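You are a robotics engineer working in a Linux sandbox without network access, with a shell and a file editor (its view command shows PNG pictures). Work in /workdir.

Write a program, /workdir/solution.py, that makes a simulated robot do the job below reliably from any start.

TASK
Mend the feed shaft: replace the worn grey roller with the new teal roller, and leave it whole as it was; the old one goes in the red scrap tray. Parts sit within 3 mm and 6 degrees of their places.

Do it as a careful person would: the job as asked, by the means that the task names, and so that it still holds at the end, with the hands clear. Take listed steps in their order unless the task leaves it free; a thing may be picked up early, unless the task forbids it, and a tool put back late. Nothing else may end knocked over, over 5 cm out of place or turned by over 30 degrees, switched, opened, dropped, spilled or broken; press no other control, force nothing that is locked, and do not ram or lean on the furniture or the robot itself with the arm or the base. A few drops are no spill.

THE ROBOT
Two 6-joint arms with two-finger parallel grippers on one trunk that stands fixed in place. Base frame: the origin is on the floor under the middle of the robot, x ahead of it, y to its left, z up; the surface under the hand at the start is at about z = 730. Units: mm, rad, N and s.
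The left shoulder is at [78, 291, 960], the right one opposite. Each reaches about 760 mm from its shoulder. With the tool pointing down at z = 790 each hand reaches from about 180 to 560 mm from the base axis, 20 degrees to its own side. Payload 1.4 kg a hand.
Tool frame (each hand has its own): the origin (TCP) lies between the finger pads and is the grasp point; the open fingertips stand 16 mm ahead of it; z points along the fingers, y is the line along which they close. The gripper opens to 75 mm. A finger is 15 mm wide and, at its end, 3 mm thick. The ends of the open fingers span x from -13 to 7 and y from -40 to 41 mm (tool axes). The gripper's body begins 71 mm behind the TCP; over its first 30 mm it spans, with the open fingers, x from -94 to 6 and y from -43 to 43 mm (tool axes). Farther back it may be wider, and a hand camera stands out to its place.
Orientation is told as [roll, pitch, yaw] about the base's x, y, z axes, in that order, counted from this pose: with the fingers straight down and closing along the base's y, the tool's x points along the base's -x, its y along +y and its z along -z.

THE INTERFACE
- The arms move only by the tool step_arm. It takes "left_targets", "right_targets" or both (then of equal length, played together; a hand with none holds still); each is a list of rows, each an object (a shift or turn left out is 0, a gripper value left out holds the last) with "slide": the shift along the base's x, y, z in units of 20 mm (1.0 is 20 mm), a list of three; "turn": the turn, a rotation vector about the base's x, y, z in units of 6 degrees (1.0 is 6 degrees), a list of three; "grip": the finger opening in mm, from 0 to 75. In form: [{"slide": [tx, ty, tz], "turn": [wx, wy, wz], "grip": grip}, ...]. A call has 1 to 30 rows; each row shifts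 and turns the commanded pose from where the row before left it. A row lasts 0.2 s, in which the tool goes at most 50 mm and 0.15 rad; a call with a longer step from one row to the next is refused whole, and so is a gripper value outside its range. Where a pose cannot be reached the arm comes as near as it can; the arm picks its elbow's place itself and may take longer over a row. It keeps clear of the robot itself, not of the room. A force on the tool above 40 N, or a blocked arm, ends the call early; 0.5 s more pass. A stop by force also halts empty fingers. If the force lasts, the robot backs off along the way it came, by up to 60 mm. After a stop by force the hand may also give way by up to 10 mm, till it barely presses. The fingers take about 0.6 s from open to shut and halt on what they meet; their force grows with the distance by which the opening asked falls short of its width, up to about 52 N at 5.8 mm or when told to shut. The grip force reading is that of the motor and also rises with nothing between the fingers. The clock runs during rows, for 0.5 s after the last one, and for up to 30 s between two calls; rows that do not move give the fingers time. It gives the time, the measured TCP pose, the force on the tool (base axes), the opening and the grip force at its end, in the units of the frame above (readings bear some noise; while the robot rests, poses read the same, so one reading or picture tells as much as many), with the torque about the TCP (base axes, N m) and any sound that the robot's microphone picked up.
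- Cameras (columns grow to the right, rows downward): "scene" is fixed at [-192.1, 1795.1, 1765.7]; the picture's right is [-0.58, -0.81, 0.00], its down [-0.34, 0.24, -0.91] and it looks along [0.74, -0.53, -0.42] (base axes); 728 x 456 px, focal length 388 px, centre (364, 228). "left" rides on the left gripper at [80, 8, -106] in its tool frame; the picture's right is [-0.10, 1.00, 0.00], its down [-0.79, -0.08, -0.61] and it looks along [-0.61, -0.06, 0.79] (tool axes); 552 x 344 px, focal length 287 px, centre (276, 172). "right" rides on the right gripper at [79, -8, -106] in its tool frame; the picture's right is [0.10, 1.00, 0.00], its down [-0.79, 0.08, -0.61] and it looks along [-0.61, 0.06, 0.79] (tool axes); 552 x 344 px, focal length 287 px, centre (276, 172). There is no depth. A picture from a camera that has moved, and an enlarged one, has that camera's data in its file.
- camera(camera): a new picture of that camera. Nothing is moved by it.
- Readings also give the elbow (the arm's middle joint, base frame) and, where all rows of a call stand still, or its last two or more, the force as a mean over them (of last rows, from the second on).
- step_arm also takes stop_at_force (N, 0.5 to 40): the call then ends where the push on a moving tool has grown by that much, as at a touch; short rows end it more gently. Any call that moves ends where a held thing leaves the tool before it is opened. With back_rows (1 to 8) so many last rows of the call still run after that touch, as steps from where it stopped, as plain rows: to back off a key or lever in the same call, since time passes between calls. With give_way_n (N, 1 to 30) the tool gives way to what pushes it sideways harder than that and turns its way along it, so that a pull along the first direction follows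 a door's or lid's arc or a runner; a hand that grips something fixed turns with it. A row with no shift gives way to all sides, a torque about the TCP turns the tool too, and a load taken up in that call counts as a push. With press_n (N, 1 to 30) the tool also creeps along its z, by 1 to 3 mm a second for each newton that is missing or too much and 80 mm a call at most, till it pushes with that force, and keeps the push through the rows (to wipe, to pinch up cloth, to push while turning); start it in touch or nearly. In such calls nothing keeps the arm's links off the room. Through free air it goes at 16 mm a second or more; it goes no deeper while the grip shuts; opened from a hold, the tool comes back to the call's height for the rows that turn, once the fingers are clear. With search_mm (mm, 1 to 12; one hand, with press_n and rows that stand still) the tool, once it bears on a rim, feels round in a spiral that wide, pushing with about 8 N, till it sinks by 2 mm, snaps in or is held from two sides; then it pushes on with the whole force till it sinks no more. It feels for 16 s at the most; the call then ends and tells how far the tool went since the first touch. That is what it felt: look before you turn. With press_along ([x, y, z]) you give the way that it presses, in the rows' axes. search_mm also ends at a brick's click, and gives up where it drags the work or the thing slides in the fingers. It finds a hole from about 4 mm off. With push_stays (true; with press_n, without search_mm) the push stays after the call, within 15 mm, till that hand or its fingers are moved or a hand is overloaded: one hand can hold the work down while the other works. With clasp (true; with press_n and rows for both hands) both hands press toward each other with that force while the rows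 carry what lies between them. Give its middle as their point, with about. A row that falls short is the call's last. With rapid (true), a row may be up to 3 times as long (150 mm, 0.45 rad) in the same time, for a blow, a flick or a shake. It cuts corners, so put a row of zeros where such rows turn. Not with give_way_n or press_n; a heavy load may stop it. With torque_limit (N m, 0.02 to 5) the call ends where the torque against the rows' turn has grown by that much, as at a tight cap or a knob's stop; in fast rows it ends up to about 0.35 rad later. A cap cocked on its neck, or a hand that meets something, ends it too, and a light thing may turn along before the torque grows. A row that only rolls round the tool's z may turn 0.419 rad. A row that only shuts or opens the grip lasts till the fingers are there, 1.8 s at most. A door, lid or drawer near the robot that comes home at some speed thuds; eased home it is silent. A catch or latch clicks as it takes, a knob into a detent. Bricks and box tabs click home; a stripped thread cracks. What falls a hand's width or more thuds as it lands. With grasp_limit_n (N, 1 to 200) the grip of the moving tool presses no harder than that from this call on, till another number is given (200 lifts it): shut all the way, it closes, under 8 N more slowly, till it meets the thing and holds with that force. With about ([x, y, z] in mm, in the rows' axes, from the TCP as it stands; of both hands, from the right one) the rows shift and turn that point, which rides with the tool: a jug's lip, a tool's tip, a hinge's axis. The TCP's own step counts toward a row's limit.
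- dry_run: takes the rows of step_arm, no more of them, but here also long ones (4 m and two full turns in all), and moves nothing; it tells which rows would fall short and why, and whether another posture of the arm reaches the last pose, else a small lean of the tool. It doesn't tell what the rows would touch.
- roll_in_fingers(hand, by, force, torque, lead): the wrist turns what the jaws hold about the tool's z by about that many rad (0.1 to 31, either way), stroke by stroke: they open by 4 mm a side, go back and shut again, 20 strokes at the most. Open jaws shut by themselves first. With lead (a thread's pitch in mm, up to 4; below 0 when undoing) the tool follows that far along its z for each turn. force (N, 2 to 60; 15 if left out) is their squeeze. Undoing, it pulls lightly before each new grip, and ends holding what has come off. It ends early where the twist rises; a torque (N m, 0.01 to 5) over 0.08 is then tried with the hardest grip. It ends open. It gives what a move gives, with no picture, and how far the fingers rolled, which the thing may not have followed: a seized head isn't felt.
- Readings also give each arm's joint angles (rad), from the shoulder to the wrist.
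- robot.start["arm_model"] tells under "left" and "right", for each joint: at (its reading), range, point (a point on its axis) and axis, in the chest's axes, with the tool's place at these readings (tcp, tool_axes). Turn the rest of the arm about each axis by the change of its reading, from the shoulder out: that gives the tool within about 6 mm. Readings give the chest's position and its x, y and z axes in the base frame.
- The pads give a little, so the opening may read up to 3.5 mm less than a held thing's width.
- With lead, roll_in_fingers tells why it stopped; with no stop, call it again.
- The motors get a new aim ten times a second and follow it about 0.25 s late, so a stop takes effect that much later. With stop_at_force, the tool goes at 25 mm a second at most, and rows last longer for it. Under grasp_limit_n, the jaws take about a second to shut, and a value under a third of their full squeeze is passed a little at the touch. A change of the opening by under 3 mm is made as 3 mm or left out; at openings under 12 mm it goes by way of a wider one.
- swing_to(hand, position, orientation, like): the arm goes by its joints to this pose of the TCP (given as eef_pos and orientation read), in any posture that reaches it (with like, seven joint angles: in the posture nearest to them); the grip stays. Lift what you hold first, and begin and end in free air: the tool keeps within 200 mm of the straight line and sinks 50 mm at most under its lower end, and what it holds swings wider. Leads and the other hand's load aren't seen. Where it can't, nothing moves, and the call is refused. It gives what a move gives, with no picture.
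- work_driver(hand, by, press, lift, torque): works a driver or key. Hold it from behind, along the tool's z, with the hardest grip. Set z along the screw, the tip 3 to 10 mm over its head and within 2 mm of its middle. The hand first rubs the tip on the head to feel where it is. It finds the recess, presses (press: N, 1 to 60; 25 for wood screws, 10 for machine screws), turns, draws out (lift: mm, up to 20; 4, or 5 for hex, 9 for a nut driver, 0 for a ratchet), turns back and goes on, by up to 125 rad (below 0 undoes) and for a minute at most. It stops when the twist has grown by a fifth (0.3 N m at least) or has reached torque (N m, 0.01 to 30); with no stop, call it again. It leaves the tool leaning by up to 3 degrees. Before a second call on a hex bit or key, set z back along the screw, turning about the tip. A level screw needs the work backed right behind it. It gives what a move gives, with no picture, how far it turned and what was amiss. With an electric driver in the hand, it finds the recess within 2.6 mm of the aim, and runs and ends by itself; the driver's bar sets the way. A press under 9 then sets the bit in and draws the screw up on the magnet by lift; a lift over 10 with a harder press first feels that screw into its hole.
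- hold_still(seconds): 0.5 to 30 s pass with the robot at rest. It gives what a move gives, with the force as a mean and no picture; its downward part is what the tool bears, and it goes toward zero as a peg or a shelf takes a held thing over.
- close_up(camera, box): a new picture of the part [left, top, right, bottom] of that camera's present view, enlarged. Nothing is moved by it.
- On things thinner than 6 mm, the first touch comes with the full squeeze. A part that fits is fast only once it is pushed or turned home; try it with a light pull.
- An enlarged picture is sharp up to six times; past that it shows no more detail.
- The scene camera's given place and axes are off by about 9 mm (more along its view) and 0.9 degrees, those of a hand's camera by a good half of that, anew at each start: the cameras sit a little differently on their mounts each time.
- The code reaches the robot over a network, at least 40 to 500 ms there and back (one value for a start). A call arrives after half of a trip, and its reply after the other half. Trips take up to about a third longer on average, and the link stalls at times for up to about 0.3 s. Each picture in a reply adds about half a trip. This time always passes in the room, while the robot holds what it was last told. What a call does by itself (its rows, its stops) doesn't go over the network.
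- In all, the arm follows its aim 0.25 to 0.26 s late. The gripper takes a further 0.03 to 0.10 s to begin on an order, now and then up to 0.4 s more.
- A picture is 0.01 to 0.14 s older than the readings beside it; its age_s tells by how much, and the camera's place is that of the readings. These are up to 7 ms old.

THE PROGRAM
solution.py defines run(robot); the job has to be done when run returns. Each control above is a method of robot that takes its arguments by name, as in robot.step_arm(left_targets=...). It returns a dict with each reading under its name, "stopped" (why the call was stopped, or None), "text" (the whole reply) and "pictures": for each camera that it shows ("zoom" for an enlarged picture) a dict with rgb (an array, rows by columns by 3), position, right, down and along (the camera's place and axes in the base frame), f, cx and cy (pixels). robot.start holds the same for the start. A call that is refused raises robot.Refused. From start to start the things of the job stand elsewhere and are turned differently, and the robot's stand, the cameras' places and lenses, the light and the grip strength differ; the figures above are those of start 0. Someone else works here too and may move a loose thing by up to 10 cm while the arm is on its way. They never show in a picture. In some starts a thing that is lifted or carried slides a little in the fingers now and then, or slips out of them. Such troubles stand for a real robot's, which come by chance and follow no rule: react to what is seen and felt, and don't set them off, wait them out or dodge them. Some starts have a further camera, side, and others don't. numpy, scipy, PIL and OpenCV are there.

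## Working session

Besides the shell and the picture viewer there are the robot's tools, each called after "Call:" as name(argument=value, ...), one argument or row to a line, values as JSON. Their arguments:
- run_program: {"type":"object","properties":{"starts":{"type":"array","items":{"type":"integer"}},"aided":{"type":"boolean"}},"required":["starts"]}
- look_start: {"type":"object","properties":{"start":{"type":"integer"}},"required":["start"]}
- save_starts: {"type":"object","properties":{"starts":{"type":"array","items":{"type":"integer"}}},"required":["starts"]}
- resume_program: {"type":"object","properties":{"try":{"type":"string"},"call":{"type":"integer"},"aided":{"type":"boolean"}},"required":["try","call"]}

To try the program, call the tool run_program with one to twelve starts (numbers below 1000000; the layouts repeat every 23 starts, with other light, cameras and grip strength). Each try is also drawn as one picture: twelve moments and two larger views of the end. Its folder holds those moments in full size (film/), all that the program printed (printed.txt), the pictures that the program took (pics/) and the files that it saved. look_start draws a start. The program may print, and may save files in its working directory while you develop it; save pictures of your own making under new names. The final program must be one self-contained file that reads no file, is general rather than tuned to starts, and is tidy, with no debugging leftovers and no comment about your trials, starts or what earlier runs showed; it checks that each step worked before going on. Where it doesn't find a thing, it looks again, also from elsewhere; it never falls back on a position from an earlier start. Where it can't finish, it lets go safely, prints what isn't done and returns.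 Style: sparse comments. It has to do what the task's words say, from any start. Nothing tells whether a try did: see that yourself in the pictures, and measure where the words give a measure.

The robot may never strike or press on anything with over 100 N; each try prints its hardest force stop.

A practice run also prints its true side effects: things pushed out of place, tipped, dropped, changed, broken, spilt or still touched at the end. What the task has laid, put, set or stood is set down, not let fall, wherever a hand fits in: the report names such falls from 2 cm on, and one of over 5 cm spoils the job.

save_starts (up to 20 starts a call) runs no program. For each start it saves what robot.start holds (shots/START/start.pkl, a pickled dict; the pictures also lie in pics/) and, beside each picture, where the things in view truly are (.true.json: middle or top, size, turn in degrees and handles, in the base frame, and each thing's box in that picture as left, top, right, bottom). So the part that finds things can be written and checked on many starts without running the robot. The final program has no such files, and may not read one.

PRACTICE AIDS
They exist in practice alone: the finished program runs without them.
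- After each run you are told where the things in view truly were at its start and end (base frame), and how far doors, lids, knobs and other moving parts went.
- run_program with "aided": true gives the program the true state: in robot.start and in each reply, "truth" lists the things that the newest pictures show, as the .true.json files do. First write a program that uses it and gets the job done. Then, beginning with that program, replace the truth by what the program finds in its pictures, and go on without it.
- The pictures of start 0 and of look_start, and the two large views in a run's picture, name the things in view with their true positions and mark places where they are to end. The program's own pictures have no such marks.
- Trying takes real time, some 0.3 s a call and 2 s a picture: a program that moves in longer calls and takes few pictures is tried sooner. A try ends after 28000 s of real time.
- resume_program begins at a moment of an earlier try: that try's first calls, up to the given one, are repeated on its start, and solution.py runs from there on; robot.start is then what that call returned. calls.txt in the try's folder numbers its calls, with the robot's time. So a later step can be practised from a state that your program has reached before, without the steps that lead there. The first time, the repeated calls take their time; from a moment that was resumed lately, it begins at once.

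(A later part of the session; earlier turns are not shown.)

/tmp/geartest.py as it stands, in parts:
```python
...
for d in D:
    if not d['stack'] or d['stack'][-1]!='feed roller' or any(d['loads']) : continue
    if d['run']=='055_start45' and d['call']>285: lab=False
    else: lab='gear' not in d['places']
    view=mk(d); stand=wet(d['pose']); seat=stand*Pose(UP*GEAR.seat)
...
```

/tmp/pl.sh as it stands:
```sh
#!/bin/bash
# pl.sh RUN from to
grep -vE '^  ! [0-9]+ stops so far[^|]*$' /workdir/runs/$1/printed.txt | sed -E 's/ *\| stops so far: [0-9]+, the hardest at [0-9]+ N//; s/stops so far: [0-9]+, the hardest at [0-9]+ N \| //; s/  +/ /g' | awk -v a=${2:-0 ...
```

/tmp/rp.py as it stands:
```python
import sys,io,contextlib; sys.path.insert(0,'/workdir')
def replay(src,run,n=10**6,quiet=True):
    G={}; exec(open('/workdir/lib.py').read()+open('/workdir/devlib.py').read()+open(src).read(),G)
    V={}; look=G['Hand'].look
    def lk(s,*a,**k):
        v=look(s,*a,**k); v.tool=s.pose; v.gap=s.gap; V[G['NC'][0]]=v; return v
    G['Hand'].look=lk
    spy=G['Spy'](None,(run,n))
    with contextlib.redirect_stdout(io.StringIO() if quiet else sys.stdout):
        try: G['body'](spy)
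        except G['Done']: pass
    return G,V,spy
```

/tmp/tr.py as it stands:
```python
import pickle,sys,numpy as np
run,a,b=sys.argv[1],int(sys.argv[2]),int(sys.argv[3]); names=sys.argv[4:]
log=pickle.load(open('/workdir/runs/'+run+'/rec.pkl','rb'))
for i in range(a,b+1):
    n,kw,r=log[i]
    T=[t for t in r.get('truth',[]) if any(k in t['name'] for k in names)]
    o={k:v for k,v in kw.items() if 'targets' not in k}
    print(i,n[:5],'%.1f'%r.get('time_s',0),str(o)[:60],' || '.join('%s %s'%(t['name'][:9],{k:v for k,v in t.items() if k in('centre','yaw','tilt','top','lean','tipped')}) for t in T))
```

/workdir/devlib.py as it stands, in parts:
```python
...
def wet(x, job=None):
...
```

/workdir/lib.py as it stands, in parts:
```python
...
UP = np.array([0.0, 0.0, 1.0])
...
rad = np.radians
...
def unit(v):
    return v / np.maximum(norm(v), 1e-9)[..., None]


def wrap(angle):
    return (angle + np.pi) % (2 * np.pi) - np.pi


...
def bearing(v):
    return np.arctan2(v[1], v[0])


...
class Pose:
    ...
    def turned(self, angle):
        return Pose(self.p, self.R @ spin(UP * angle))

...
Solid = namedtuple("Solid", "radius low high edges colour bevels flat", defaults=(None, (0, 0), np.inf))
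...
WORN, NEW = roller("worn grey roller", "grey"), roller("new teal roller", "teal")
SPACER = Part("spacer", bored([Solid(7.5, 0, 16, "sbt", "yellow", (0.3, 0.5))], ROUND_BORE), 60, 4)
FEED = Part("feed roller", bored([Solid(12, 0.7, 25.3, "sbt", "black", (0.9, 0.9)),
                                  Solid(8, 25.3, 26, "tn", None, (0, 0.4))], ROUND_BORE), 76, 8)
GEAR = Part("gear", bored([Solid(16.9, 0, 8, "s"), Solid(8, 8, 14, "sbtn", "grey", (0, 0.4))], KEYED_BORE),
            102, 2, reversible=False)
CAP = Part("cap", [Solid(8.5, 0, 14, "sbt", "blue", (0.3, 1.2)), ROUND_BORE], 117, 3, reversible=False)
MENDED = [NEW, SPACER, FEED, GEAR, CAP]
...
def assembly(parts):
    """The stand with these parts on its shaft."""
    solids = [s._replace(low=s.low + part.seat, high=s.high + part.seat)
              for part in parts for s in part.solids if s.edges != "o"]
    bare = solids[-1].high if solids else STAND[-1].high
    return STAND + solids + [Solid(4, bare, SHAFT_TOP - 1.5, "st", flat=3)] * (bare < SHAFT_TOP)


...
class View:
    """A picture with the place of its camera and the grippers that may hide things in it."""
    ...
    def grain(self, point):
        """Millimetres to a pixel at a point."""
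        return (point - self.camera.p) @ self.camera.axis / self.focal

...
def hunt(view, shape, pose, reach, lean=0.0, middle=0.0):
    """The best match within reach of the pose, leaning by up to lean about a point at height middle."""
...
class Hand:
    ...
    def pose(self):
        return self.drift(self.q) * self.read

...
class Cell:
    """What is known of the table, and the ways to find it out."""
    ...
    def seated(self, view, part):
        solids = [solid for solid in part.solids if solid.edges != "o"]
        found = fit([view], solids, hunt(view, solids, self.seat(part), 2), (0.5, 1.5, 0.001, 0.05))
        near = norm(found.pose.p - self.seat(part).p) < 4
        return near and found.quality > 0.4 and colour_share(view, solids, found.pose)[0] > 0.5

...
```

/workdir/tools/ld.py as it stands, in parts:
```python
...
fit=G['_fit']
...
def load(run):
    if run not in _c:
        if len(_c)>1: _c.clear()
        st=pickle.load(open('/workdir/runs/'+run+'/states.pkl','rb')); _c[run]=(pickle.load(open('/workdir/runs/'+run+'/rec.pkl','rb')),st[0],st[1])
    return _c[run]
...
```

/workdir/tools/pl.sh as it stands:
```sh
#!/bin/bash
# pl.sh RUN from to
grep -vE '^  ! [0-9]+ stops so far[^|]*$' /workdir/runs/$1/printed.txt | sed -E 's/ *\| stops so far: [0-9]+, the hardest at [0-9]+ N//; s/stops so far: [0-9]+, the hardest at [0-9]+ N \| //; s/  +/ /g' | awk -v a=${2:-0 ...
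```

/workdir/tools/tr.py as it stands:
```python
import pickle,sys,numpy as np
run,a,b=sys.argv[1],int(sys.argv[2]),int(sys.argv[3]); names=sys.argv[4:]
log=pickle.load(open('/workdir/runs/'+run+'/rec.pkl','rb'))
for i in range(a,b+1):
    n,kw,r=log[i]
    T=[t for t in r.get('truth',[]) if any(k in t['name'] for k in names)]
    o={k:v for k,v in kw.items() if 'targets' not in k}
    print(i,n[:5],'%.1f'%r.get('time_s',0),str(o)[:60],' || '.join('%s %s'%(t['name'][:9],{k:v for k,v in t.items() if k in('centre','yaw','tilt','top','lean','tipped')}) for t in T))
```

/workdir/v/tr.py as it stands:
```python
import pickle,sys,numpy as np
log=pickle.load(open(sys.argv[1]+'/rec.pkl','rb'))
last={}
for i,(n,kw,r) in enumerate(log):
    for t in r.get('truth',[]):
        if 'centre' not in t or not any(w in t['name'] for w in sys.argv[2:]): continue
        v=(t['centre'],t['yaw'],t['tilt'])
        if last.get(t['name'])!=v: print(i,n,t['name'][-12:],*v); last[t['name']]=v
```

```bash
cd /workdir && sed -i "s/    if not d\['stack'\] or d\['stack'\]\[-1\]!='feed roller' or any(d\['loads'\]) : continue/    if not d['stack'] or d['stack'][-1] not in ('feed roller','gear','cap') or any(d['loads']) : continue/; s/    else: lab='gear' not in d\['places'\]/    else: lab='gear' in d['stack']/" /tmp/geartest.py && sed -i "s/^print(\[r for r in R if r\[0\] and.*/print([r for r in R if r[0] and r[2]<.06])/; s/^print(\[r for r in R if not r\[0\] and.*/print([r for r in R if not r[0] and r[2]>.03])/" /tmp/geartest.py && time python3 /tmp/geartest.py | sed 's/np.float[0-9]*//g' | sed -E 's/([0-9]\.[0-9]{3})[0-9]+/\1/g' | cut -c1-3000
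```

```text
True 1001
[[0.   0.   0.   0.   0.  ]
 [0.54 0.   0.   0.   0.  ]
 [0.64 0.01 0.   0.   0.  ]
 [0.73 0.06 0.11 0.   0.18]
 [0.85 0.15 0.44 0.33 0.55]
 [0.92 0.23 0.67 0.56 0.82]
 [1.   0.32 1.   1.   1.  ]]
False 247
[[0.   0.   0.   0.   0.  ]
 [0.   0.   0.   0.   0.  ]
 [0.12 0.   0.   0.   0.  ]
 [0.29 0.01 0.33 0.   0.  ]
 [0.41 0.02 0.6  0.22 0.4 ]
 [0.51 0.02 0.78 0.45 1.  ]
 [0.64 0.03 0.89 1.   1.  ]]
[(True, (0.660), (0.035), (0.0), (0.0), (0.0), '042_start11', 30, (0.067)), (True, (0.65), (0.003), (0.0), (0.0), (0.0), '042_start11', 32, (0.957)), (True, (0.740), (0.021), (0.0), (0.0), (0.0), '042_start11', 34, (0.037)), (True, (0.763), (0.025), (0.222), (0.0), (0.363), '042_start11', 36, (0.340)), (True, (0.615), (0.040), (0.0), (0.0), (0.181), '042_start11', 28, (0.273)), (True, (0.740), (0.035), (0.0), (0.0), (0.181), '042_start11', 19, (0.038)), (True, (0.842), (0.019), (0.333), (0.0), (0.090), '042_start11', 21, (0.061)), (True, (0.735), (0.046), (0.222), (0.0), (0.272), '042_start11', 23, (0.038)), (True, (0.629), (0.055), (0.0), (0.222), (0.272), '042_start11', 25, (0.079)), (True, (0.722), (0.006), (0.0), (0.0), (0.0), '042_start14', 30, (0.131)), (True, (0.714), (0.030), (0.0), (0.0), (0.0), '042_start14', 32, (0.074)), (True, (0.666), (0.050), (0.333), (0.0), (0.727), '042_start14', 34, (0.028)), (True, (0.678), (0.044), (0.555), (0.0), (0.545), '042_start14', 28, (0.083)), (True, (0.777), (0.040), (0.0), (0.0), (0.090), '042_start14', 19, (0.066)), (True, (0.872), (0.008), (0.0), (0.0), (0.090), '042_start14', 21, (0.055)), (True, (0.714), (0.046), (0.222), (0.0), (0.181), '042_start14', 23, (0.047)), (True, (0.722), (0.053), (0.0), (0.0), (0.272), '042_start14', 25, (0.074)), (True, (0.870), (0.013), (0.0), (0.0), (0.0), '042_start15',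 30, (0.324)), (True, (0.722), (0.048), (0.444), (0.0), (0.090), '042_start15', 32, (0.087)), (True, (0.722), (0.029), (0.0), (0.0), (0.090), '042_start15', 28, (0.126)), (True, (0.698), (0.031), (0.111), (0.0), (0.272), '042_start15', 19, (0.134)), (True, (0.843), (0.016), (0.333), (0.0), (0.0), '042_start15', 21, (0.206)), (True, (0.679), (0.043), (0.0), (0.111), (0.272), '042_start15', 23, (0.093)), (True, (0.714), (0.044), (0.111), (0.222), (0.272), '042_start15', 25, (0.116)), (True, (0.678), (0.046), (0.111), (0.0), (0.0), '042_start16', 30, (0.046)), (True, (0.575), (0.003), (0.0), (0.0), (0.0), '042_start16', 32, (0.552)), (True, (0.722), (0.037), (0.0), (0.0), (0.181), '042_start16', 34, (0.075)), (True, (0.690), (0.041), (0.333), (0.0), (0.727), '042_start16', 36, (0.126)), (True, (0.685), (0.032), (0.0), (0.0), (0.090), '042_start16', 19, (0.043)), (True, (0.615), (0.017), (0.444), (0.0), (0.090), '042_start16', 21, (0.554)), (True, (0.732), (0.036), (0.444), (0.0), (0.272), '042_start16', 23, (0.085)), (True, (0.740), (0.045), (0.0), (0.0), (0.363), '042_start16', 25, (0.048)), (True, (0.72), (0.024), (0.0), (0.0), (0.0), '042_start17', 30, (0.093)), (True, (0.846), (0.006), (0.0), (0.0), (0.0), '042_start17', 32, (0.243)), (True, (0.684), (0.021), (0.0), (0.0), (0.090), '042_start17', 34, (0.155)), (True, (0.722), (0.032), (0.333), (0.0), (0.363), '042_start17', 36, (0.030)), (True, (0.759), (0.030), (0.0), (0.0), (0.090), '042_start17', 19, (0.044)), (True, (0.84), (0.005), (0.222), (0.0), (0.0), '042_start17', 21, (0.037)), (True, (0.767), (0.045), (0.111), (0.111), (0.272), '042_start
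[]
real	1m5.936s
user	0m54.468s
sys	0m7.785s
```

```bash
cd /workdir && cat > /tmp/geartest.py <<'E'
import sys; sys.path.insert(0,'/tmp')
from ld import *
D=pickle.load(open('/tmp/standviews.pkl','rb'))
def mk(d):
    p=d['pic']; return View(dict(p,rgb=cv2.imdecode(np.frombuffer(p['rgb'],'u1'),1)),wet(d['cam']),list(d['blocks']))
R=[]
for d in D:
    if not d['stack'] or d['stack'][-1] not in ('feed roller','gear') or any(d['loads']) or d['call']<40 : continue
    if d['run']=='055_start45' and d['call']>285: lab=False
    else: lab='gear' in d['stack']
    view=mk(d); stand=wet(d['pose']); seat=stand*Pose(UP*GEAR.seat)
    solids=[s for s in GEAR.solids if s.edges!='o']
    f=fit([view],solids,hunt(view,solids,seat,2),(0.5,1.5,0.001,0.05))
    bare=[Solid(4,0,14,'s',flat=3)]
    g=fit([view],bare,hunt(view,bare,seat,1.5),(0.5,0.1,0.001,0.001))
    under=[NEW,SPACER,FEED]
    a=fit([view],assembly(under),stand,(1,1,.002,.001)); b=fit([view],assembly(under+[GEAR]),stand,(1,1,.002,.001))
    a2=fit([view],assembly(under)[-3:],stand,(.5,.5,.002,.001)); b2=fit([view],assembly(under+[GEAR])[-5:],stand,(.5,.5,.002,.001))
    R.append((lab,f.quality,g.quality,f.quality-g.quality,b.quality-a.quality,b.evidence-a.evidence,b2.quality-a2.quality,b2.evidence-a2.evidence,d['run'],d['call'],d['q'],d['hand']))
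for lab in (True,False):
    A=np.array([r[1:8] for r in R if r[0]==lab]); print(lab,len(A)); print(np.percentile(A,[0,2,10,50,90,98,100],axis=0).round(3))
pickle.dump(R,open('/tmp/R.pkl','wb'))
for r in R:
    if (r[0] and (r[4]<0.01 or r[1]<.5)) or (not r[0] and r[4]>-0.01): print(r[0],np.round(r[1:8],2),r[8:])
E
time python3 /tmp/geartest.py | cut -c1-200
```

```text
True 123
[[ 0.61  0.06  0.1   0.03  6.5   0.13 10.75]
 [ 0.71  0.16  0.11  0.04 10.55  0.17 13.77]
 [ 0.77  0.28  0.2   0.05 14.8   0.2  17.8 ]
 [ 0.85  0.44  0.39  0.07 22.5   0.25 23.25]
 [ 0.92  0.61  0.61  0.09 30.4   0.3  28.25]
 [ 0.95  0.7   0.74  0.11 36.03  0.33 33.65]
 [ 1.    0.72  0.87  0.11 37.25  0.36 36.25]]
False 241
[[  0.     0.    -1.    -0.14 -52.75  -0.45 -49.25]
 [  0.     0.21  -1.    -0.12 -47.75  -0.41 -46.75]
 [  0.12   0.5   -0.86  -0.11 -44.5   -0.37 -43.5 ]
 [  0.29   0.88  -0.58  -0.09 -36.5   -0.31 -37.  ]
 [  0.4    1.    -0.18  -0.03 -13.25  -0.1  -10.5 ]
 [  0.49   1.     0.03   0.    -0.8   -0.    -0.8 ]
 [  0.64   1.     0.14   0.01   3.     0.01   1.  ]]
False [0. 0. 0. 0. 0. 0. 0.] ('051_start58', 313, np.float64(0.7951070336391437), 'left')
False [ 0.    0.75 -0.75 -0.   -1.   -0.01 -1.  ] ('051_start58', 345, np.float64(0.7421203438395415), 'left')
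False [ 0.    1.   -1.   -0.   -1.    0.01  1.  ] ('051_start59', 266, np.float64(0.7517241379310344), 'left')
False [0. 0. 0. 0. 0. 0. 0.] ('051_start59', 284, np.float64(0.6911196911196911), 'left')
False [ 0.    0.5  -0.5  -0.   -1.75 -0.03 -2.  ] ('051_start59', 300, np.float64(0.7123287671232876), 'left')
False [0. 0. 0. 0. 0. 0. 0.] ('051_start65', 268, np.float64(0.7242524916943521), 'left')
False [ 0.    1.   -1.   -0.01 -2.   -0.02 -2.  ] ('051_start65', 286, np.float64(0.6954022988505747), 'left')
False [ 0.    1.   -1.   -0.01 -3.   -0.04 -3.  ] ('051_start74', 284, np.float64(0.7949438202247191), 'left')
False [ 0.    0.    0.    0.01  3.   -0.04 -3.  ] ('051_start74', 300, np.float64(0.7306590257879656), 'left')
False [ 0.43  1.   -0.57 -0.   -2.5  -0.01 -2.25] ('055_start22', 302, np.float64(0.7590361445783133), 'left')
False [ 0.3   1.   -0.7   0.   -2.   -0.06 -8.  ] ('055_start22', 318, np.float64(0.7713414634146342), 'left')
False [ 0.14  1.   -0.86  0.    0.    0.    0.  ] ('055_start91', 288, np.float64(0.803680981595092), 'left')
real	0m36.143s
user	0m31.362s
sys	0m2.513s
```

```bash
cd /workdir && cat > /tmp/seattest.py <<'E'
import sys; sys.path.insert(0,'/tmp')
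from ld import *
D=pickle.load(open('/tmp/standviews.pkl','rb'))
def mk(d):
    p=d['pic']; return View(dict(p,rgb=cv2.imdecode(np.frombuffer(p['rgb'],'u1'),1)),wet(d['cam']),list(d['blocks']))
P={p.name:p for p in MENDED+[WORN]}
R=[]
def gain(view,stand,stack,part):
    a,b=(fit([view],assembly(s),stand,(1,1,.002,.001)) for s in (stack,stack+[part]))
    return b.evidence-a.evidence
for d in D:
    if any(d['loads']) or d['call']<40 or (d['run']=='055_start45' and d['call']>285): continue
    S=[P[n] for n in d['stack']]; view=mk(d); stand=wet(d['pose'])
    if S: R.append((S[-1].name,True,gain(view,stand,S[:-1],S[-1]),d['run'],d['call']))
    if len(S)<5: R.append((MENDED[len(S)].name,False,gain(view,stand,S,MENDED[len(S)]),d['run'],d['call']))
for n in P:
    for lab in (True,False):
        A=[r[2] for r in R if r[0]==n and r[1]==lab]
        if A: print(n,lab,len(A),np.percentile(A,[0,1,5,50,95,99,100]).round(1))
for r in R:
    if (r[1] and r[2]<4 and r[0]!='cap'): print(r)
E
time python3 /tmp/seattest.py | cut -c1-200 | head -70
```

```text
new teal roller True 68 [ 32.   33.   43.6  71.8  92.1 101.  106.5]
new teal roller False 12 [-63.5 -63.3 -62.5 -53.2  33.2  70.   79.2]
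spacer True 125 [ 0.7  4.8  8.1 18.5 27.7 30.5 30.8]
spacer False 130 [-40.  -33.8 -30.6 -16.5  -1.1   6.8   9.8]
feed roller True 238 [13.5 30.5 39.7 54.4 65.5 69.2 82.5]
feed roller False 125 [-52.  -50.9 -44.4 -30.  -18.    0.4  63.5]
gear True 123 [ 6.5  8.4 13.5 22.5 32.6 36.4 37.3]
gear False 238 [-52.8 -48.7 -46.1 -36.5  -4.7   0.    3. ]
cap True 360 [-1.8  0.   0.  20.2 28.8 31.1 38.8]
cap False 123 [-18.5 -18.2 -16.7  -9.   -0.8  11.6  21.2]
worn grey roller True 62 [ 30.5  32.3  40.5  88.8 111.1 114.3 114.5]
('spacer', True, np.float64(0.7499999999999716), '051_start63', 109)
real	1m5.702s
user	1m3.372s
sys	0m0.532s
```

```bash
cd /workdir && cat > /tmp/seattest2.py <<'E'
exec(open('/tmp/seattest.py').read().split('for d in D:')[0])
class C: pass
for d in D:
    if any(d['loads']) or d['call']<40 or (d['run']=='055_start45' and d['call']>285): continue
    S=[P[n] for n in d['stack']]
    if not S or S[-1] not in (CAP,SPACER): continue
    view=mk(d); stand=wet(d['pose']); g=gain(view,stand,S[:-1],S[-1])
    if g<4:
        c=Cell.__new__(Cell); c.stand=stand
        print(S[-1].name,round(g,1),c.seated(view,S[-1]),d['run'],d['call'],d['hand'])
E
time python3 /tmp/seattest2.py | cut -c1-200 | awk '{print $1,$3}' | sort | uniq -c;  python3 /tmp/seattest2.py | grep True
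```

```text
     25 cap False
      1 cap True
      1 spacer True
cap -1.8 True 051_start58 448 left
spacer 0.7 True 051_start63 109 left
real	0m22.854s
user	0m21.081s
sys	0m0.629s
```

```bash
cd /workdir && python3 /tmp/seattest2.py | head -30 | tr '\n' ';'; python3 rp.py runs/051_start58 448:0 446:0 313:0 c3; cp v/a.png v/b.png
```

```text
cap 0.0 False 051_start56 422 left;cap 0.0 False 051_start56 438 left;cap 0.0 False 051_start57 395 left;cap 0.0 False 051_start57 409 left;cap -1.8 True 051_start58 448 left;cap 0.0 False 051_start58 464 left;cap 0.0 False 051_start58 478 left;cap 0.0 False 051_start59 392 left;cap 0.0 False 051_start60 340 left;cap 0.0 False 051_start60 358 left;cap 0.0 False 051_start61 362 left;cap 0.0 False 051_start61 376 left;cap 0.0 False 051_start62 363 left;cap 0.0 False 051_start62 377 left;spacer 0.7 True 051_start63 109 left;cap 0.0 False 051_start63 352 left;cap 0.0 False 051_start63 368 left;cap 0.0 False 051_start64 340 left;cap 0.0 False 051_start64 356 left;cap 0.0 False 051_start65 364 left;cap 0.0 False 051_start65 380 left;cap 0.0 False 051_start74 382 left;cap 0.0 False 051_start74 398 left;cap 0.0 False 055_start160 362 left;cap 0.0 False 055_start160 376 left;cap 0.0 False 055_start183 425 left;cap 0.0 False 055_start183 441 left;448 [473.4 -68.3 730.4] tilt [-0.1  0.2] yaw 147 q 0.73 share 0.80Traceback (most recent call last):
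  File "/workdir/rp.py", line 13, in <module>
    fs=[max(fs,key=lambda f:f[4])] if k=='b' else [fs[int(x)] for x in k.split(',')] if k else fs
                                                   ~~^^^^^^^^
IndexError: list index out of range
```

```bash
cd /workdir && cat > /tmp/flattest.py <<'E'
exec(open('/tmp/seattest.py').read().split('for d in D:')[0])
def old(view,stand,S):
    seat=stand*Pose(UP*NEW.seat)
    fits=[fit([view],[NEW.body],seat.turned(t),(0.7,1,0.001,0.2)) for t in rad([-16,-8,0,8,16])]
    return max(fits,key=lambda f:f.evidence).pose.yaw
def only(S): return [s if s.radius > s.flat > 5 else s._replace(edges="") for s in assembly(S)]
def occl(view,stand,S):
    fits=[fit([view],only(S),stand.turned(t),(0.7,1,0.001,0.2)) for t in rad([-16,-8,0,8,16])]
    return max(fits,key=lambda f:f.evidence).pose.yaw
def whole(view,stand,S):
    fits=[fit([view],assembly(S),stand.turned(t),(0.7,1,0.003,0.2)) for t in rad([-16,-8,0,8,16])]
    return max(fits,key=lambda f:f.evidence).pose.yaw
for d in D:
    if any(d['loads']) or d['call']<40 or 'new teal roller' not in d['stack'] or len(d['stack'])<3: continue
    t=d['truth'].get('new teal roller')
    if not t: continue
    S=[P[n] for n in d['stack']]; view=mk(d); stand=wet(d['pose'])
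    true=rad(t['yaw']-90); true=stand.yaw+wrap(2*(true-stand.yaw))/2
    ang=np.degrees(abs(wrap(bearing(view.camera.p-stand.p)-true)))
    e=[np.degrees(wrap(m(view,stand,S)-true)) for m in (old,occl,whole)]
    R.append((ang,np.degrees(wrap(true-stand.yaw)),*e,len(S),d['run'],d['call'],d['hand'],np.degrees(np.arcsin(unit(view.camera.p-stand(60*UP))[2])),view.grain(stand(60*UP))))
pickle.dump(R,open('/tmp/R.pkl','wb'))
A=np.array([r[:6] for r in R])
for lo in range(0,180,15):
    B=A[(A[:,0]>=lo)&(A[:,0]<lo+15)]
    if len(B): print(lo,len(B),'rms',np.sqrt((B[:,2:5]**2).mean(0)).round(1),'med',np.median(abs(B[:,2:5]),0).round(1),'max',abs(B[:,2:5]).max(0).round(1))
E
time python3 /tmp/flattest.py
```

```text
0 63 rms [5.1 4.8 4. ] med [1.4 1.4 1.4] max [17.4 17.3 21. ]
15 58 rms [2.6 3.  2. ] med [1.1 1.3 1.2] max [10.5 10.5  7.3]
30 40 rms [3.8 3.6 5.4] med [1.8 1.8 2.3] max [12.8 12.8 20.7]
45 44 rms [1.9 2.  2. ] med [1.6 1.6 1.7] max [3.8 3.8 3.4]
60 21 rms [1.7 1.7 1.6] med [1.5 1.6 1.6] max [3.  2.9 2.8]
75 17 rms [1.7 1.6 5.4] med [0.7 0.7 0.9] max [ 4.5  4.3 17.4]
90 19 rms [2.3 2.2 4.1] med [0.8 0.9 0.7] max [ 8.7  8.3 10.5]
105 30 rms [1.  1.  5.3] med [0.8 0.7 0.8] max [ 2.1  1.9 28.3]
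120 13 rms [9.9 4.6 4.1] med [0.4 0.6 1.1] max [35.4 16.2 13.5]
135 5 rms [2.3 2.  2.6] med [2.6 2.  2.3] max [2.9 2.6 4.1]
150 25 rms [ 7.9  8.2 10.1] med [3.9 3.6 7. ] max [22.9 16.9 20.6]
165 25 rms [ 6.   7.1 10.6] med [3.8 3.3 5.2] max [14.4 21.8 20.8]
real	1m7.683s
user	1m4.967s
sys	0m0.469s
```

```bash
cd /workdir && python3 - <<'E'
import pickle,numpy as np
R=pickle.load(open('/tmp/R.pkl','rb'))
for r in sorted(R):
    if max(abs(r[2]),abs(r[3]))>4 and r[0]<140: print(np.round(r[:6]),r[6:9],np.round(r[9:],2))
A=np.array([r[:6]+r[9:] for r in R])
B=A[(A[:,0]>40)&(A[:,0]<120)]
print(np.percentile(B[:,2],[5,25,50,75,95]).round(1), np.percentile(B[:,3],[5,25,50,75,95]).round(1))
import collections
by=collections.defaultdict(list)
for r in R:
    if 40<r[0]<120: by[r[6]].append(r)
for k,v in by.items(): print(k,len(v),'abs err',np.round([x[3] for x in v]),'rel err',np.round(np.median([x[1] for x in v]),1))
E
```

```text
[ 1.  3. -4. -3. -4.  5.] ('045_start51', 341, 'left') [55.15  0.55]
[ 1. -1. 17. -1.  2.  5.] ('051_start56', 422, 'left') [11.69  0.51]
[  2. -22.  17.  17.  21.   3.] ('051_start58', 329, 'left') [12.05  0.51]
[ 2. -1. 17. 17. -2.  3.] ('051_start56', 296, 'left') [10.95  0.51]
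[ 3.  1.  8. -1. -1.  3.] ('045_start54', 257, 'left') [28.8   0.51]
[ 4.  1. -1. 14.  0.  5.] ('045_start49', 322, 'left') [35.64  0.51]
[  7. -19.  12.  12.  11.   3.] ('051_start63', 269, 'left') [11.58  0.52]
[  8.  -1. -12.  -9.  -0.   3.] ('055_start69', 241, 'left') [27.72  0.51]
[ 8. -1.  4.  4. -2.  5.] ('055_start69', 314, 'left') [37.09  0.51]
[ 11. -16.  11.  11.  10.   5.] ('051_start57', 409, 'left') [11.77  0.52]
[ 12.   8. -12. -12. -12.   5.] ('051_start65', 380, 'left') [11.6   0.52]
[17. -7.  7.  8.  3.  3.] ('051_start60', 258, 'left') [10.53  0.52]
[18. -8.  1. 10. -0.  5.] ('051_start63', 368, 'left') [11.62  0.52]
[18.  1.  5.  5. -2.  4.] ('055_start20', 275, 'left') [33.81  0.51]
[19. -5.  8.  6. -0.  3.] ('051_start58', 345, 'left') [11.58  0.5 ]
[ 26.   0. -10. -10.   1.   5.] ('051_start63', 352, 'left') [11.29  0.51]
[28.  1. -1. -4. -1.  5.] ('051_start57', 395, 'left') [11.53  0.52]
[33.  1. -5. -5. -5.  3.] ('045_start37', 253, 'left') [26.59  0.5 ]
[33.  9. -5. -5. -5.  5.] ('051_start58', 478, 'left') [11.34  0.5 ]
[34.  3. -8. -8. -6.  3.] ('051_start60', 238, 'left') [27.7   0.51]
[ 34. -14.  10.  10.  10.   3.] ('051_start65', 286, 'left') [11.45  0.52]
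[ 39.  12. -13. -13. -21.   3.] ('051_start57', 284, 'left') [11.33  0.52]
[40.  4. -9. -3. -3.  5.] ('055_start97', 333, 'left') [35.95  0.5 ]
[ 86.  20.  -4.  -4. -17.   3.] ('051_start64', 256, 'left') [52.51  0.56]
[95. 19. -9. -8. -1.  3.] ('051_start61', 271, 'left') [53.8   0.56]
[131.  -3.   2.  16.  13.   3.] ('055_start68', 311, 'left') [28.08  0.51]
[133.  -1.  35.  -2.   1.   3.] ('055_start114', 298, 'left') [54.15  0.55]
[-3.1 -2.  -0.9 -0.1  1.1] [-3.1 -1.9 -1.1 -0.1  1.1]
045_start37 2 abs err [-2. -1.] rel err 0.8
045_start38 4 abs err [-2. -2. -2. -2.] rel err 1.0
045_start47 4 abs err [-0. -0. -1. -1.] rel err -0.1
045_start48 7 abs err [-0. -1. -1. -0. -0. -0. -1.] rel err -0.4
045_start51 1 abs err [-4.] rel err 2.9
045_start52 5 abs err [ 0.  1.  2. -0. -2.] rel err 0.1
045_start53 4 abs err [-3. -3. -3. -3.] rel err -0.3
045_start55 4 abs err [2. 1. 3. 3.] rel err -0.1
051_start56 4 abs err [1. 1. 0. 1.] rel err -4.0
051_start57 6 abs err [-1. -2. -1. -1. -1. -2.] rel err 1.8
051_start58 1 abs err [2.] rel err -21.6
051_start59 11 abs err [ 0.  1.  0.  1.  0. -1.  0. -0.  0.  1. -1.] rel err -2.6
051_start60 2 abs err [-2. -2.] rel err 1.4
051_start61 12 abs err [-1. -1. -1. -8. -0. -0. -1. -1. -0. -2. -1. -1.] rel err 1.7
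051_start62 12 abs err [-2. -1. -3. -2. -1. -2. -2. -2. -1. -2. -2. -2.] rel err 1.8
051_start64 8 abs err [-2. -4. -3. -3. -3. -3. -3. -3.] rel err 3.8
051_start65 4 abs err [ 1. -0. -1. -0.] rel err 0.2
051_start71 17 abs err [-1.  0. -0.  1.  0. -1. -1. -0.  1. -2. -0.  0.  0. -2. -0.  0. -2.] rel err 1.5
051_start74 8 abs err [-1. -2. -3. -3. -2. -2. -3. -2.] rel err 3.2
055_start137 1 abs err [-1.] rel err -0.3
055_start160 3 abs err [-1. -1. -2.] rel err -1.2
055_start183 4 abs err [ 0. -0. -2. -0.] rel err -0.1
055_start22 3 abs err [-2. -0. -1.] rel err -3.5
055_start45 3 abs err [-1. -1. -2.] rel err 1.5
055_start68 2 abs err [0. 0.] rel err -3.2
055_start91 2 abs err [-1. -2.] rel err -1.6
055_start97 2 abs err [-3. -3.] rel err 4.1
```

```bash
cd /workdir && grep -h "^Setback" runs/0[45]*/printed.txt | sort | uniq -c | sort -rn; grep -l "shaft isn't where" runs/0[45]*/printed.txt; /tmp/pl.sh 055_start160 340 385;  python3 /tmp/tr.py 055_start160 355 385 teal gear | head -30
```

```text
     20 Setback: the new teal roller isn't where it was
     20 Setback: the feed shaft wasn't found again
     13 Setback: the new teal roller is out of reach
     11 Setback: the feed roller wasn't found
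     11 Setback: the cap hasn't snapped home
     10 Setback: the worn grey roller wasn't found
      4 Setback: the spacer isn't where it was
      4 Setback: the gear isn't where it was
      4 Setback: something is in the way of the spacer
      3 Setback: the spacer slipped out of the left hand
      3 Setback: the new teal roller isn't on its seat
      3 Setback: the gear wasn't found
      3 Setback: the gear is out of reach
      3 Setback: the feed roller isn't where it was
      2 Setback: the new teal roller slipped out of the right hand
      2 Setback: the left hand didn't get where it should
      2 Setback: the feed roller slipped out of the left hand
      1 Setback: the worn grey roller slipped out of the left hand
      1 Setback: the spacer sticks on the shaft
      1 Setback: the shaft isn't where it was
      1 Setback: the right hand didn't get where it should
      1 Setback: the new teal roller slipped out of the left hand
      1 Setback: the gear slipped out of the left hand
      1 Setback: the gear isn't on its seat
      1 Setback: the fingers missed the spacer
      1 Setback: the feed roller doesn't go onto the shaft
      1 Setback: the cap slipped out of the left hand
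      1 Setback: the cap isn't where it was
      1 Setback: the cap isn't on its seat
      1 Setback: something is in the way of the gear
runs/041_start18/printed.txt
[343] ease_on <[ -0.3 0.2 118.1] tilt [ 0.1 -0. ] yaw 0> q [] F [-0. 0. 3.] gap 15.7
[345] gauge <[ 0.4 -0.5 118.4] tilt [ 0.1 -0. ] yaw 0> q [0.77 0.81 1. ] F [-0. 0. 3.] gap 15.7
[345] threaded True q [0.77 0.81 1. ] F [-0. 0. 3.] gap 15.7
[345] push_cap L <[407.9 21.4 867.9] tilt [ 19.7 -21.2] z-0.86 yaw -46> 24
 ! 348 heard: snap 
[353] sight_stand q [0.75] F [ 2. -2. 1.] gap 35.8
[353] seated True q [0.79]
[353] check
[353] true_up
[359] find_stand list <[409.8 17.1 730.8] tilt [0.3 0.1] yaw -78> [279.9 163.73 734. ] 5 q [0.93 0.91]
[359] flat_turn -2.2
[359] flat_turn -22.9
[359] reach_for teal
[362] sight_stand q [0.8] F [0. 1. 1.] gap 55.7
[373] find_stand list <[409.1 16.6 730.7] tilt [0.3 0. ] yaw -78> [279.9 163.73 734. ] 5 q [0.93 0.88]
[373] flat_turn 10.5
[373] flat_turn 14.7
[373] reach_for teal
[376] sight_stand q [0.79] F [ 0. -0. 1.] gap 55.2
355 step_ 594.5 {} new teal  {'centre': [408.0, 15.0, 775.0], 'yaw': -169.0, 'tilt': 180} || drive gea {'centre': [409.0, 12.0, 839.0], 'yaw': 14.0, 'tilt': 0}
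356 camer 0.0 {'camera': 'left'} new teal  {'centre': [408.0, 15.0, 775.0], 'yaw': -169.0, 'tilt': 180} || drive gea {'centre': [409.0, 12.0, 839.0], 'yaw': 14.0, 'tilt': 0}
357 close 0.0 {'camera': 'left', 'box': [124, 0, 424, 187]} new teal  {'centre': [408.0, 15.0, 775.0], 'yaw': -169.0, 'tilt': 180} || drive gea {'centre': [409.0, 12.0, 839.0], 'yaw': 14.0, 'tilt': 0}
358 step_ 598.0 {} new teal  {'centre': [408.0, 15.0, 775.0], 'yaw': -169.0, 'tilt': 180} || drive gea {'centre': [409.0, 12.0, 839.0], 'yaw': 14.0, 'tilt': 0}
359 close 0.0 {'camera': 'left', 'box': [119, 0, 420, 187]} new teal  {'centre': [408.0, 15.0, 775.0], 'yaw': -169.0, 'tilt': 180} || drive gea {'centre': [409.0, 12.0, 839.0], 'yaw': 14.0, 'tilt': 0}
360 step_ 599.9 {'grasp_limit_n': 200} new teal  {'centre': [408.0, 15.0, 775.0], 'yaw': -169.0, 'tilt': 180} || drive gea {'centre': [409.0, 12.0, 839.0], 'yaw': 14.0, 'tilt': 0}
361 step_ 602.5 {} new teal  {'centre': [408.0, 15.0, 775.0], 'yaw': -169.0, 'tilt': 180} || drive gea {'centre': [409.0, 12.0, 839.0], 'yaw': 14.0, 'tilt': 0}
362 close 0.0 {'camera': 'left', 'box': [71, 70, 483, 327]} new teal  {'centre': [408.0, 15.0, 775.0], 'yaw': -169.0, 'tilt': 180} || drive gea {'centre': [409.0, 12.0, 839.0], 'yaw': 14.0, 'tilt': 0}
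363 step_ 604.0 {} new teal  {'centre': [408.0, 15.0, 775.0], 'yaw': -169.0, 'tilt': 180} || drive gea {'centre': [409.0, 12.0, 839.0], 'yaw': 14.0, 'tilt': 0}
364 step_ 605.5 {} new teal  {'centre': [408.0, 15.0, 775.0], 'yaw': -169.0, 'tilt': 180} || drive gea {'centre': [409.0, 12.0, 839.0], 'yaw': 14.0, 'tilt': 0}
365 step_ 607.9 {'grasp_limit_n': 20} new teal  {'centre': [409.0, 16.0, 775.0], 'yaw': -168.0, 'tilt': 180} || drive gea {'centre': [409.0, 12.0, 839.0], 'yaw': 14.0, 'tilt': 0}
366 step_ 609.7 {} new teal  {'centre': [408.0, 15.0, 775.0], 'yaw': -156.0, 'tilt': 180} || drive gea {'centre': [410.0, 12.0, 839.0], 'yaw': 26.0, 'tilt': 0}
367 step_ 611.2 {'grasp_limit_n': 200} new teal  {'centre': [408.0, 15.0, 775.0], 'yaw': -156.0, 'tilt': 180} || drive gea {'centre': [409.0, 12.0, 839.0], 'yaw': 26.0, 'tilt': 0}
368 step_ 613.0 {} new teal  {'centre': [408.0, 15.0, 775.0], 'yaw': -156.0, 'tilt': 180} || drive gea {'centre': [409.0, 12.0, 839.0], 'yaw': 26.0, 'tilt': 0}
369 step_ 616.5 {} new teal  {'centre': [408.0, 15.0, 775.0], 'yaw': -156.0, 'tilt': 180} || drive gea {'centre': [409.0, 12.0, 839.0], 'yaw': 26.0, 'tilt': 0}
370 camer 0.0 {'camera': 'left'} new teal  {'centre': [408.0, 15.0, 775.0], 'yaw': -156.0, 'tilt': 180} || drive gea {'centre': [409.0, 12.0, 839.0], 'yaw': 26.0, 'tilt': 0}
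371 close 0.0 {'camera': 'left', 'box': [125, 0, 426, 188]} new teal  {'centre': [408.0, 15.0, 775.0], 'yaw': -156.0, 'tilt': 180} || drive gea {'centre': [409.0, 12.0, 839.0], 'yaw': 26.0, 'tilt': 0}
372 step_ 620.0 {} new teal  {'centre': [408.0, 15.0, 775.0], 'yaw': -156.0, 'tilt': 180} || drive gea {'centre': [409.0, 12.0, 839.0], 'yaw': 26.0, 'tilt': 0}
373 close 0.0 {'camera': 'left', 'box': [119, 0, 421, 188]} new teal  {'centre': [408.0, 15.0, 775.0], 'yaw': -156.0, 'tilt': 180} || drive gea {'centre': [409.0, 12.0, 839.0], 'yaw': 26.0, 'tilt': 0}
374 step_ 621.6 {'grasp_limit_n': 200} new teal  {'centre': [408.0, 15.0, 775.0], 'yaw': -156.0, 'tilt': 180} || drive gea {'centre': [409.0, 12.0, 839.0], 'yaw': 26.0, 'tilt': 0}
375 step_ 624.2 {} new teal  {'centre': [408.0, 15.0, 775.0], 'yaw': -156.0, 'tilt': 180} || drive gea {'centre': [409.0, 12.0, 839.0], 'yaw': 26.0, 'tilt': 0}
376 close 0.0 {'camera': 'left', 'box': [67, 72, 478, 328]} new teal  {'centre': [408.0, 15.0, 775.0], 'yaw': -156.0, 'tilt': 180} || drive gea {'centre': [409.0, 12.0, 839.0], 'yaw': 26.0, 'tilt': 0}
377 step_ 625.8 {} new teal  {'centre': [408.0, 15.0, 775.0], 'yaw': -156.0, 'tilt': 180} || drive gea {'centre': [409.0, 12.0, 839.0], 'yaw': 26.0, 'tilt': 0}
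378 step_ 627.4 {} new teal  {'centre': [408.0, 15.0, 775.0], 'yaw': -156.0, 'tilt': 180} || drive gea {'centre': [409.0, 12.0, 839.0], 'yaw': 26.0, 'tilt': 0}
379 step_ 628.5 {} new teal  {'centre': [408.0, 15.0, 775.0], 'yaw': -156.0, 'tilt': 180} || drive gea {'centre': [409.0, 12.0, 839.0], 'yaw': 26.0, 'tilt': 0}
380 step_ 629.9 {} new teal  {'centre': [408.0, 15.0, 775.0], 'yaw': -156.0, 'tilt': 180} || drive gea {'centre': [409.0, 12.0, 839.0], 'yaw': 26.0, 'tilt': 0}
381 step_ 632.4 {'grasp_limit_n': 20} new teal  {'centre': [408.0, 15.0, 775.0], 'yaw': -156.0, 'tilt': 180} || drive gea {'centre': [409.0, 12.0, 839.0], 'yaw': 26.0, 'tilt': 0}
382 step_ 633.6 {} new teal  {'centre': [408.0, 15.0, 775.0], 'yaw': -168.0, 'tilt': 180} || drive gea {'centre': [409.0, 12.0, 839.0], 'yaw': 14.0, 'tilt': 0}
383 step_ 635.1 {'grasp_limit_n': 200} new teal  {'centre': [408.0, 15.0, 775.0], 'yaw': -168.0, 'tilt': 180} || drive gea {'centre': [409.0, 12.0, 839.0], 'yaw': 14.0, 'tilt': 0}
384 step_ 636.9 {} new teal  {'centre': [408.0, 15.0, 775.0], 'yaw': -168.0, 'tilt': 180} || drive gea {'centre': [409.0, 12.0, 839.0], 'yaw': 14.0, 'tilt': 0}
```

```bash
cd /workdir && sed -i "s/    if any(d\['loads'\]) or d\['call'\]<40 or 'new teal roller' not in d\['stack'\] or len(d\['stack'\])<3: continue/    if d['call']<40 or 'new teal roller' not in d['stack'] or len(d['stack'])<2: continue/; s/for m in (old,occl,whole)/for m in (old,occl,old)/" /tmp/flattest.py && python3 /tmp/flattest.py && python3 - <<'E'
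import pickle,numpy as np,collections
R=pickle.load(open('/tmp/R.pkl','rb'))
by=collections.defaultdict(lambda: collections.defaultdict(list))
for r in R:
    if 40<r[0]<125: by[r[6]][r[8]].append(r[3])
for k,v in by.items(): print(k,{h:(len(x),round(float(np.median(x)),1),round(float(np.std(x)),1)) for h,x in v.items()})
E
```

```text
0 83 rms [4.7 4.4 4.7] med [1.3 1.4 1.3] max [17.4 17.3 17.4]
15 151 rms [1.9 2.1 1.9] med [1.2 1.2 1.2] max [10.5 10.5 10.5]
30 101 rms [2.9 2.8 2.9] med [1.  1.3 1. ] max [12.8 12.8 12.8]
45 124 rms [1.7 1.7 1.7] med [1.1 1.1 1.1] max [3.8 3.8 3.8]
60 72 rms [1.4 1.4 1.4] med [0.7 0.6 0.7] max [3.  2.9 3. ]
75 92 rms [1.2 1.2 1.2] med [0.8 0.8 0.8] max [4.5 4.3 4.5]
90 46 rms [6.9 5.9 6.9] med [1.5 1.3 1.5] max [16.9 16.8 16.9]
105 31 rms [1. 1. 1.] med [0.8 0.7 0.8] max [2.1 1.9 2.1]
120 14 rms [9.5 4.4 9.5] med [0.4 0.5 0.4] max [35.4 16.2 35.4]
135 6 rms [2.2 2.  2.2] med [2.1 2.  2.1] max [2.9 2.6 2.9]
150 31 rms [7.2 7.5 7.2] med [3.8 3.6 3.8] max [22.9 16.9 22.9]
165 25 rms [6.  7.1 6. ] med [3.8 3.3 3.8] max [14.4 21.8 14.4]
045_start31 {'right': (13, -0.6, 0.5)}
045_start37 {'right': (7, -0.5, 0.1), 'left': (2, -1.5, 0.1)}
045_start38 {'left': (5, -1.9, 0.1)}
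045_start46 {'right': (10, 0.7, 2.6)}
045_start47 {'left': (5, -0.5, 0.1)}
045_start48 {'left': (8, -0.4, 0.2)}
045_start49 {'right': (10, 0.8, 0.2)}
045_start51 {'right': (12, -0.3, 1.4), 'left': (1, -3.8, 0.0)}
045_start52 {'left': (6, 0.4, 1.0)}
045_start53 {'left': (5, -2.6, 0.4)}
045_start54 {'right': (10, 0.1, 1.5)}
045_start55 {'left': (5, 2.6, 0.5)}
051_start56 {'left': (5, 0.6, 0.4), 'right': (11, 1.9, 0.3)}
051_start57 {'left': (7, -0.8, 0.4)}
051_start58 {'right': (12, 2.6, 0.2), 'left': (1, 1.8, 0.0)}
051_start59 {'left': (12, 0.2, 0.6), 'right': (12, 0.8, 0.1)}
051_start60 {'right': (10, -0.9, 0.3), 'left': (2, -2.0, 0.1)}
051_start61 {'left': (13, -1.3, 2.0)}
051_start62 {'left': (13, -1.9, 0.5)}
051_start63 {'right': (11, 2.9, 0.2)}
051_start64 {'left': (9, -2.6, 0.7)}
051_start65 {'right': (10, 11.1, 3.3), 'left': (4, -0.1, 0.7)}
051_start71 {'left': (19, -0.2, 0.7)}
051_start74 {'left': (9, -2.4, 0.5)}
055_start104 {'right': (10, 2.0, 0.1)}
055_start114 {'right': (10, -0.0, 0.3)}
055_start137 {'right': (10, -1.1, 0.2), 'left': (2, -0.8, 0.3)}
055_start160 {'right': (10, -0.6, 0.1), 'left': (3, -1.3, 0.3)}
055_start183 {'right': (10, -0.7, 0.1), 'left': (4, -0.2, 0.7)}
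055_start20 {'right': (11, 0.3, 0.1)}
055_start22 {'right': (10, 0.1, 0.3), 'left': (4, -0.9, 0.6)}
055_start45 {'right': (7, -1.3, 1.7), 'left': (4, -0.6, 0.8)}
055_start68 {'left': (3, 0.1, 0.3), 'right': (11, 1.3, 0.1)}
055_start69 {'right': (10, 0.8, 1.0)}
055_start91 {'right': (10, -0.6, 0.2), 'left': (3, -1.3, 0.6)}
055_start97 {'right': (12, -0.5, 0.1), 'left': (2, -3.4, 0.1)}
```

```bash
cd /workdir && python3 - <<'E'
import json,glob,numpy as np
for s in range(23):
    f=glob.glob('shots/%d/pics/*scene*.true.json'%s)
    if not f: print(s,'none'); continue
    T=json.load(open(f[0])); T=T if isinstance(T,list) else T.get('things',T)
    t=[t for t in T if t['name']=='feed shaft stand']
    if not t: print(s,'-'); continue
    t=t[0]; c=np.array(t['centre']); phi=t['yaw']-90
    w=lambda a:(a+180)%360-180
    b=[np.degrees(np.arctan2(c[1]-y,c[0]-60))+180 for y in (300,-300)]
    print(s,c[:2],round(w(phi)),'angles L',[round(abs(w(b[0]+k-phi))) for k in (-30,0,30)],'R',[round(abs(w(b[1]+k-phi))) for k in (-30,0,30)])
E
```

```text
0 [500. 103.] 141 angles L [15, 15, 45] R [51, 81, 111]
1 [480.  20.] -171 angles L [73, 43, 13] R [2, 28, 58]
2 [419. -61.] -141 angles L [114, 84, 54] R [35, 5, 25]
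3 [466. -89.] 127 angles L [21, 9, 39] R [50, 80, 110]
4 [465. 207.] 172 angles L [35, 5, 25] R [29, 59, 89]
5 [464.  80.] 171 angles L [50, 20, 10] R [22, 52, 82]
6 [513.  86.] -134 angles L [101, 71, 41] R [36, 6, 24]
7 [526.  65.] -175 angles L [62, 32, 2] R [3, 33, 63]
8 [479.  37.] 134 angles L [16, 14, 44] R [55, 85, 115]
9 [442.  64.] -167 angles L [75, 45, 15] R [1, 31, 61]
10 [547.  94.] 137 angles L [10, 20, 50] R [52, 82, 112]
11 [464.   1.] 172 angles L [59, 29, 1] R [15, 45, 75]
12 [472. -76.] 146 angles L [38, 8, 22] R [33, 63, 93]
13 [440.  51.] -102 angles L [141, 111, 81] R [65, 35, 5]
14 [473. 148.] 179 angles L [49, 19, 11] R [18, 48, 78]
15 [470. 191.] -145 angles L [80, 50, 20] R [15, 15, 45]
16 [472.  -8.] -172 angles L [75, 45, 15] R [3, 27, 57]
17 [478.  63.] 162 angles L [42, 12, 18] R [29, 59, 89]
18 [434.  35.] -176 angles L [69, 39, 9] R [8, 38, 68]
19 [478. 106.] 117 angles L [8, 38, 68] R [77, 107, 137]
20 [436. 214.] 175 angles L [38, 8, 22] R [29, 59, 89]
21 [486. 103.] -177 angles L [58, 28, 2] R [10, 40, 70]
22 [409.  12.] -78 angles L [172, 142, 112] R [90, 60, 30]
```

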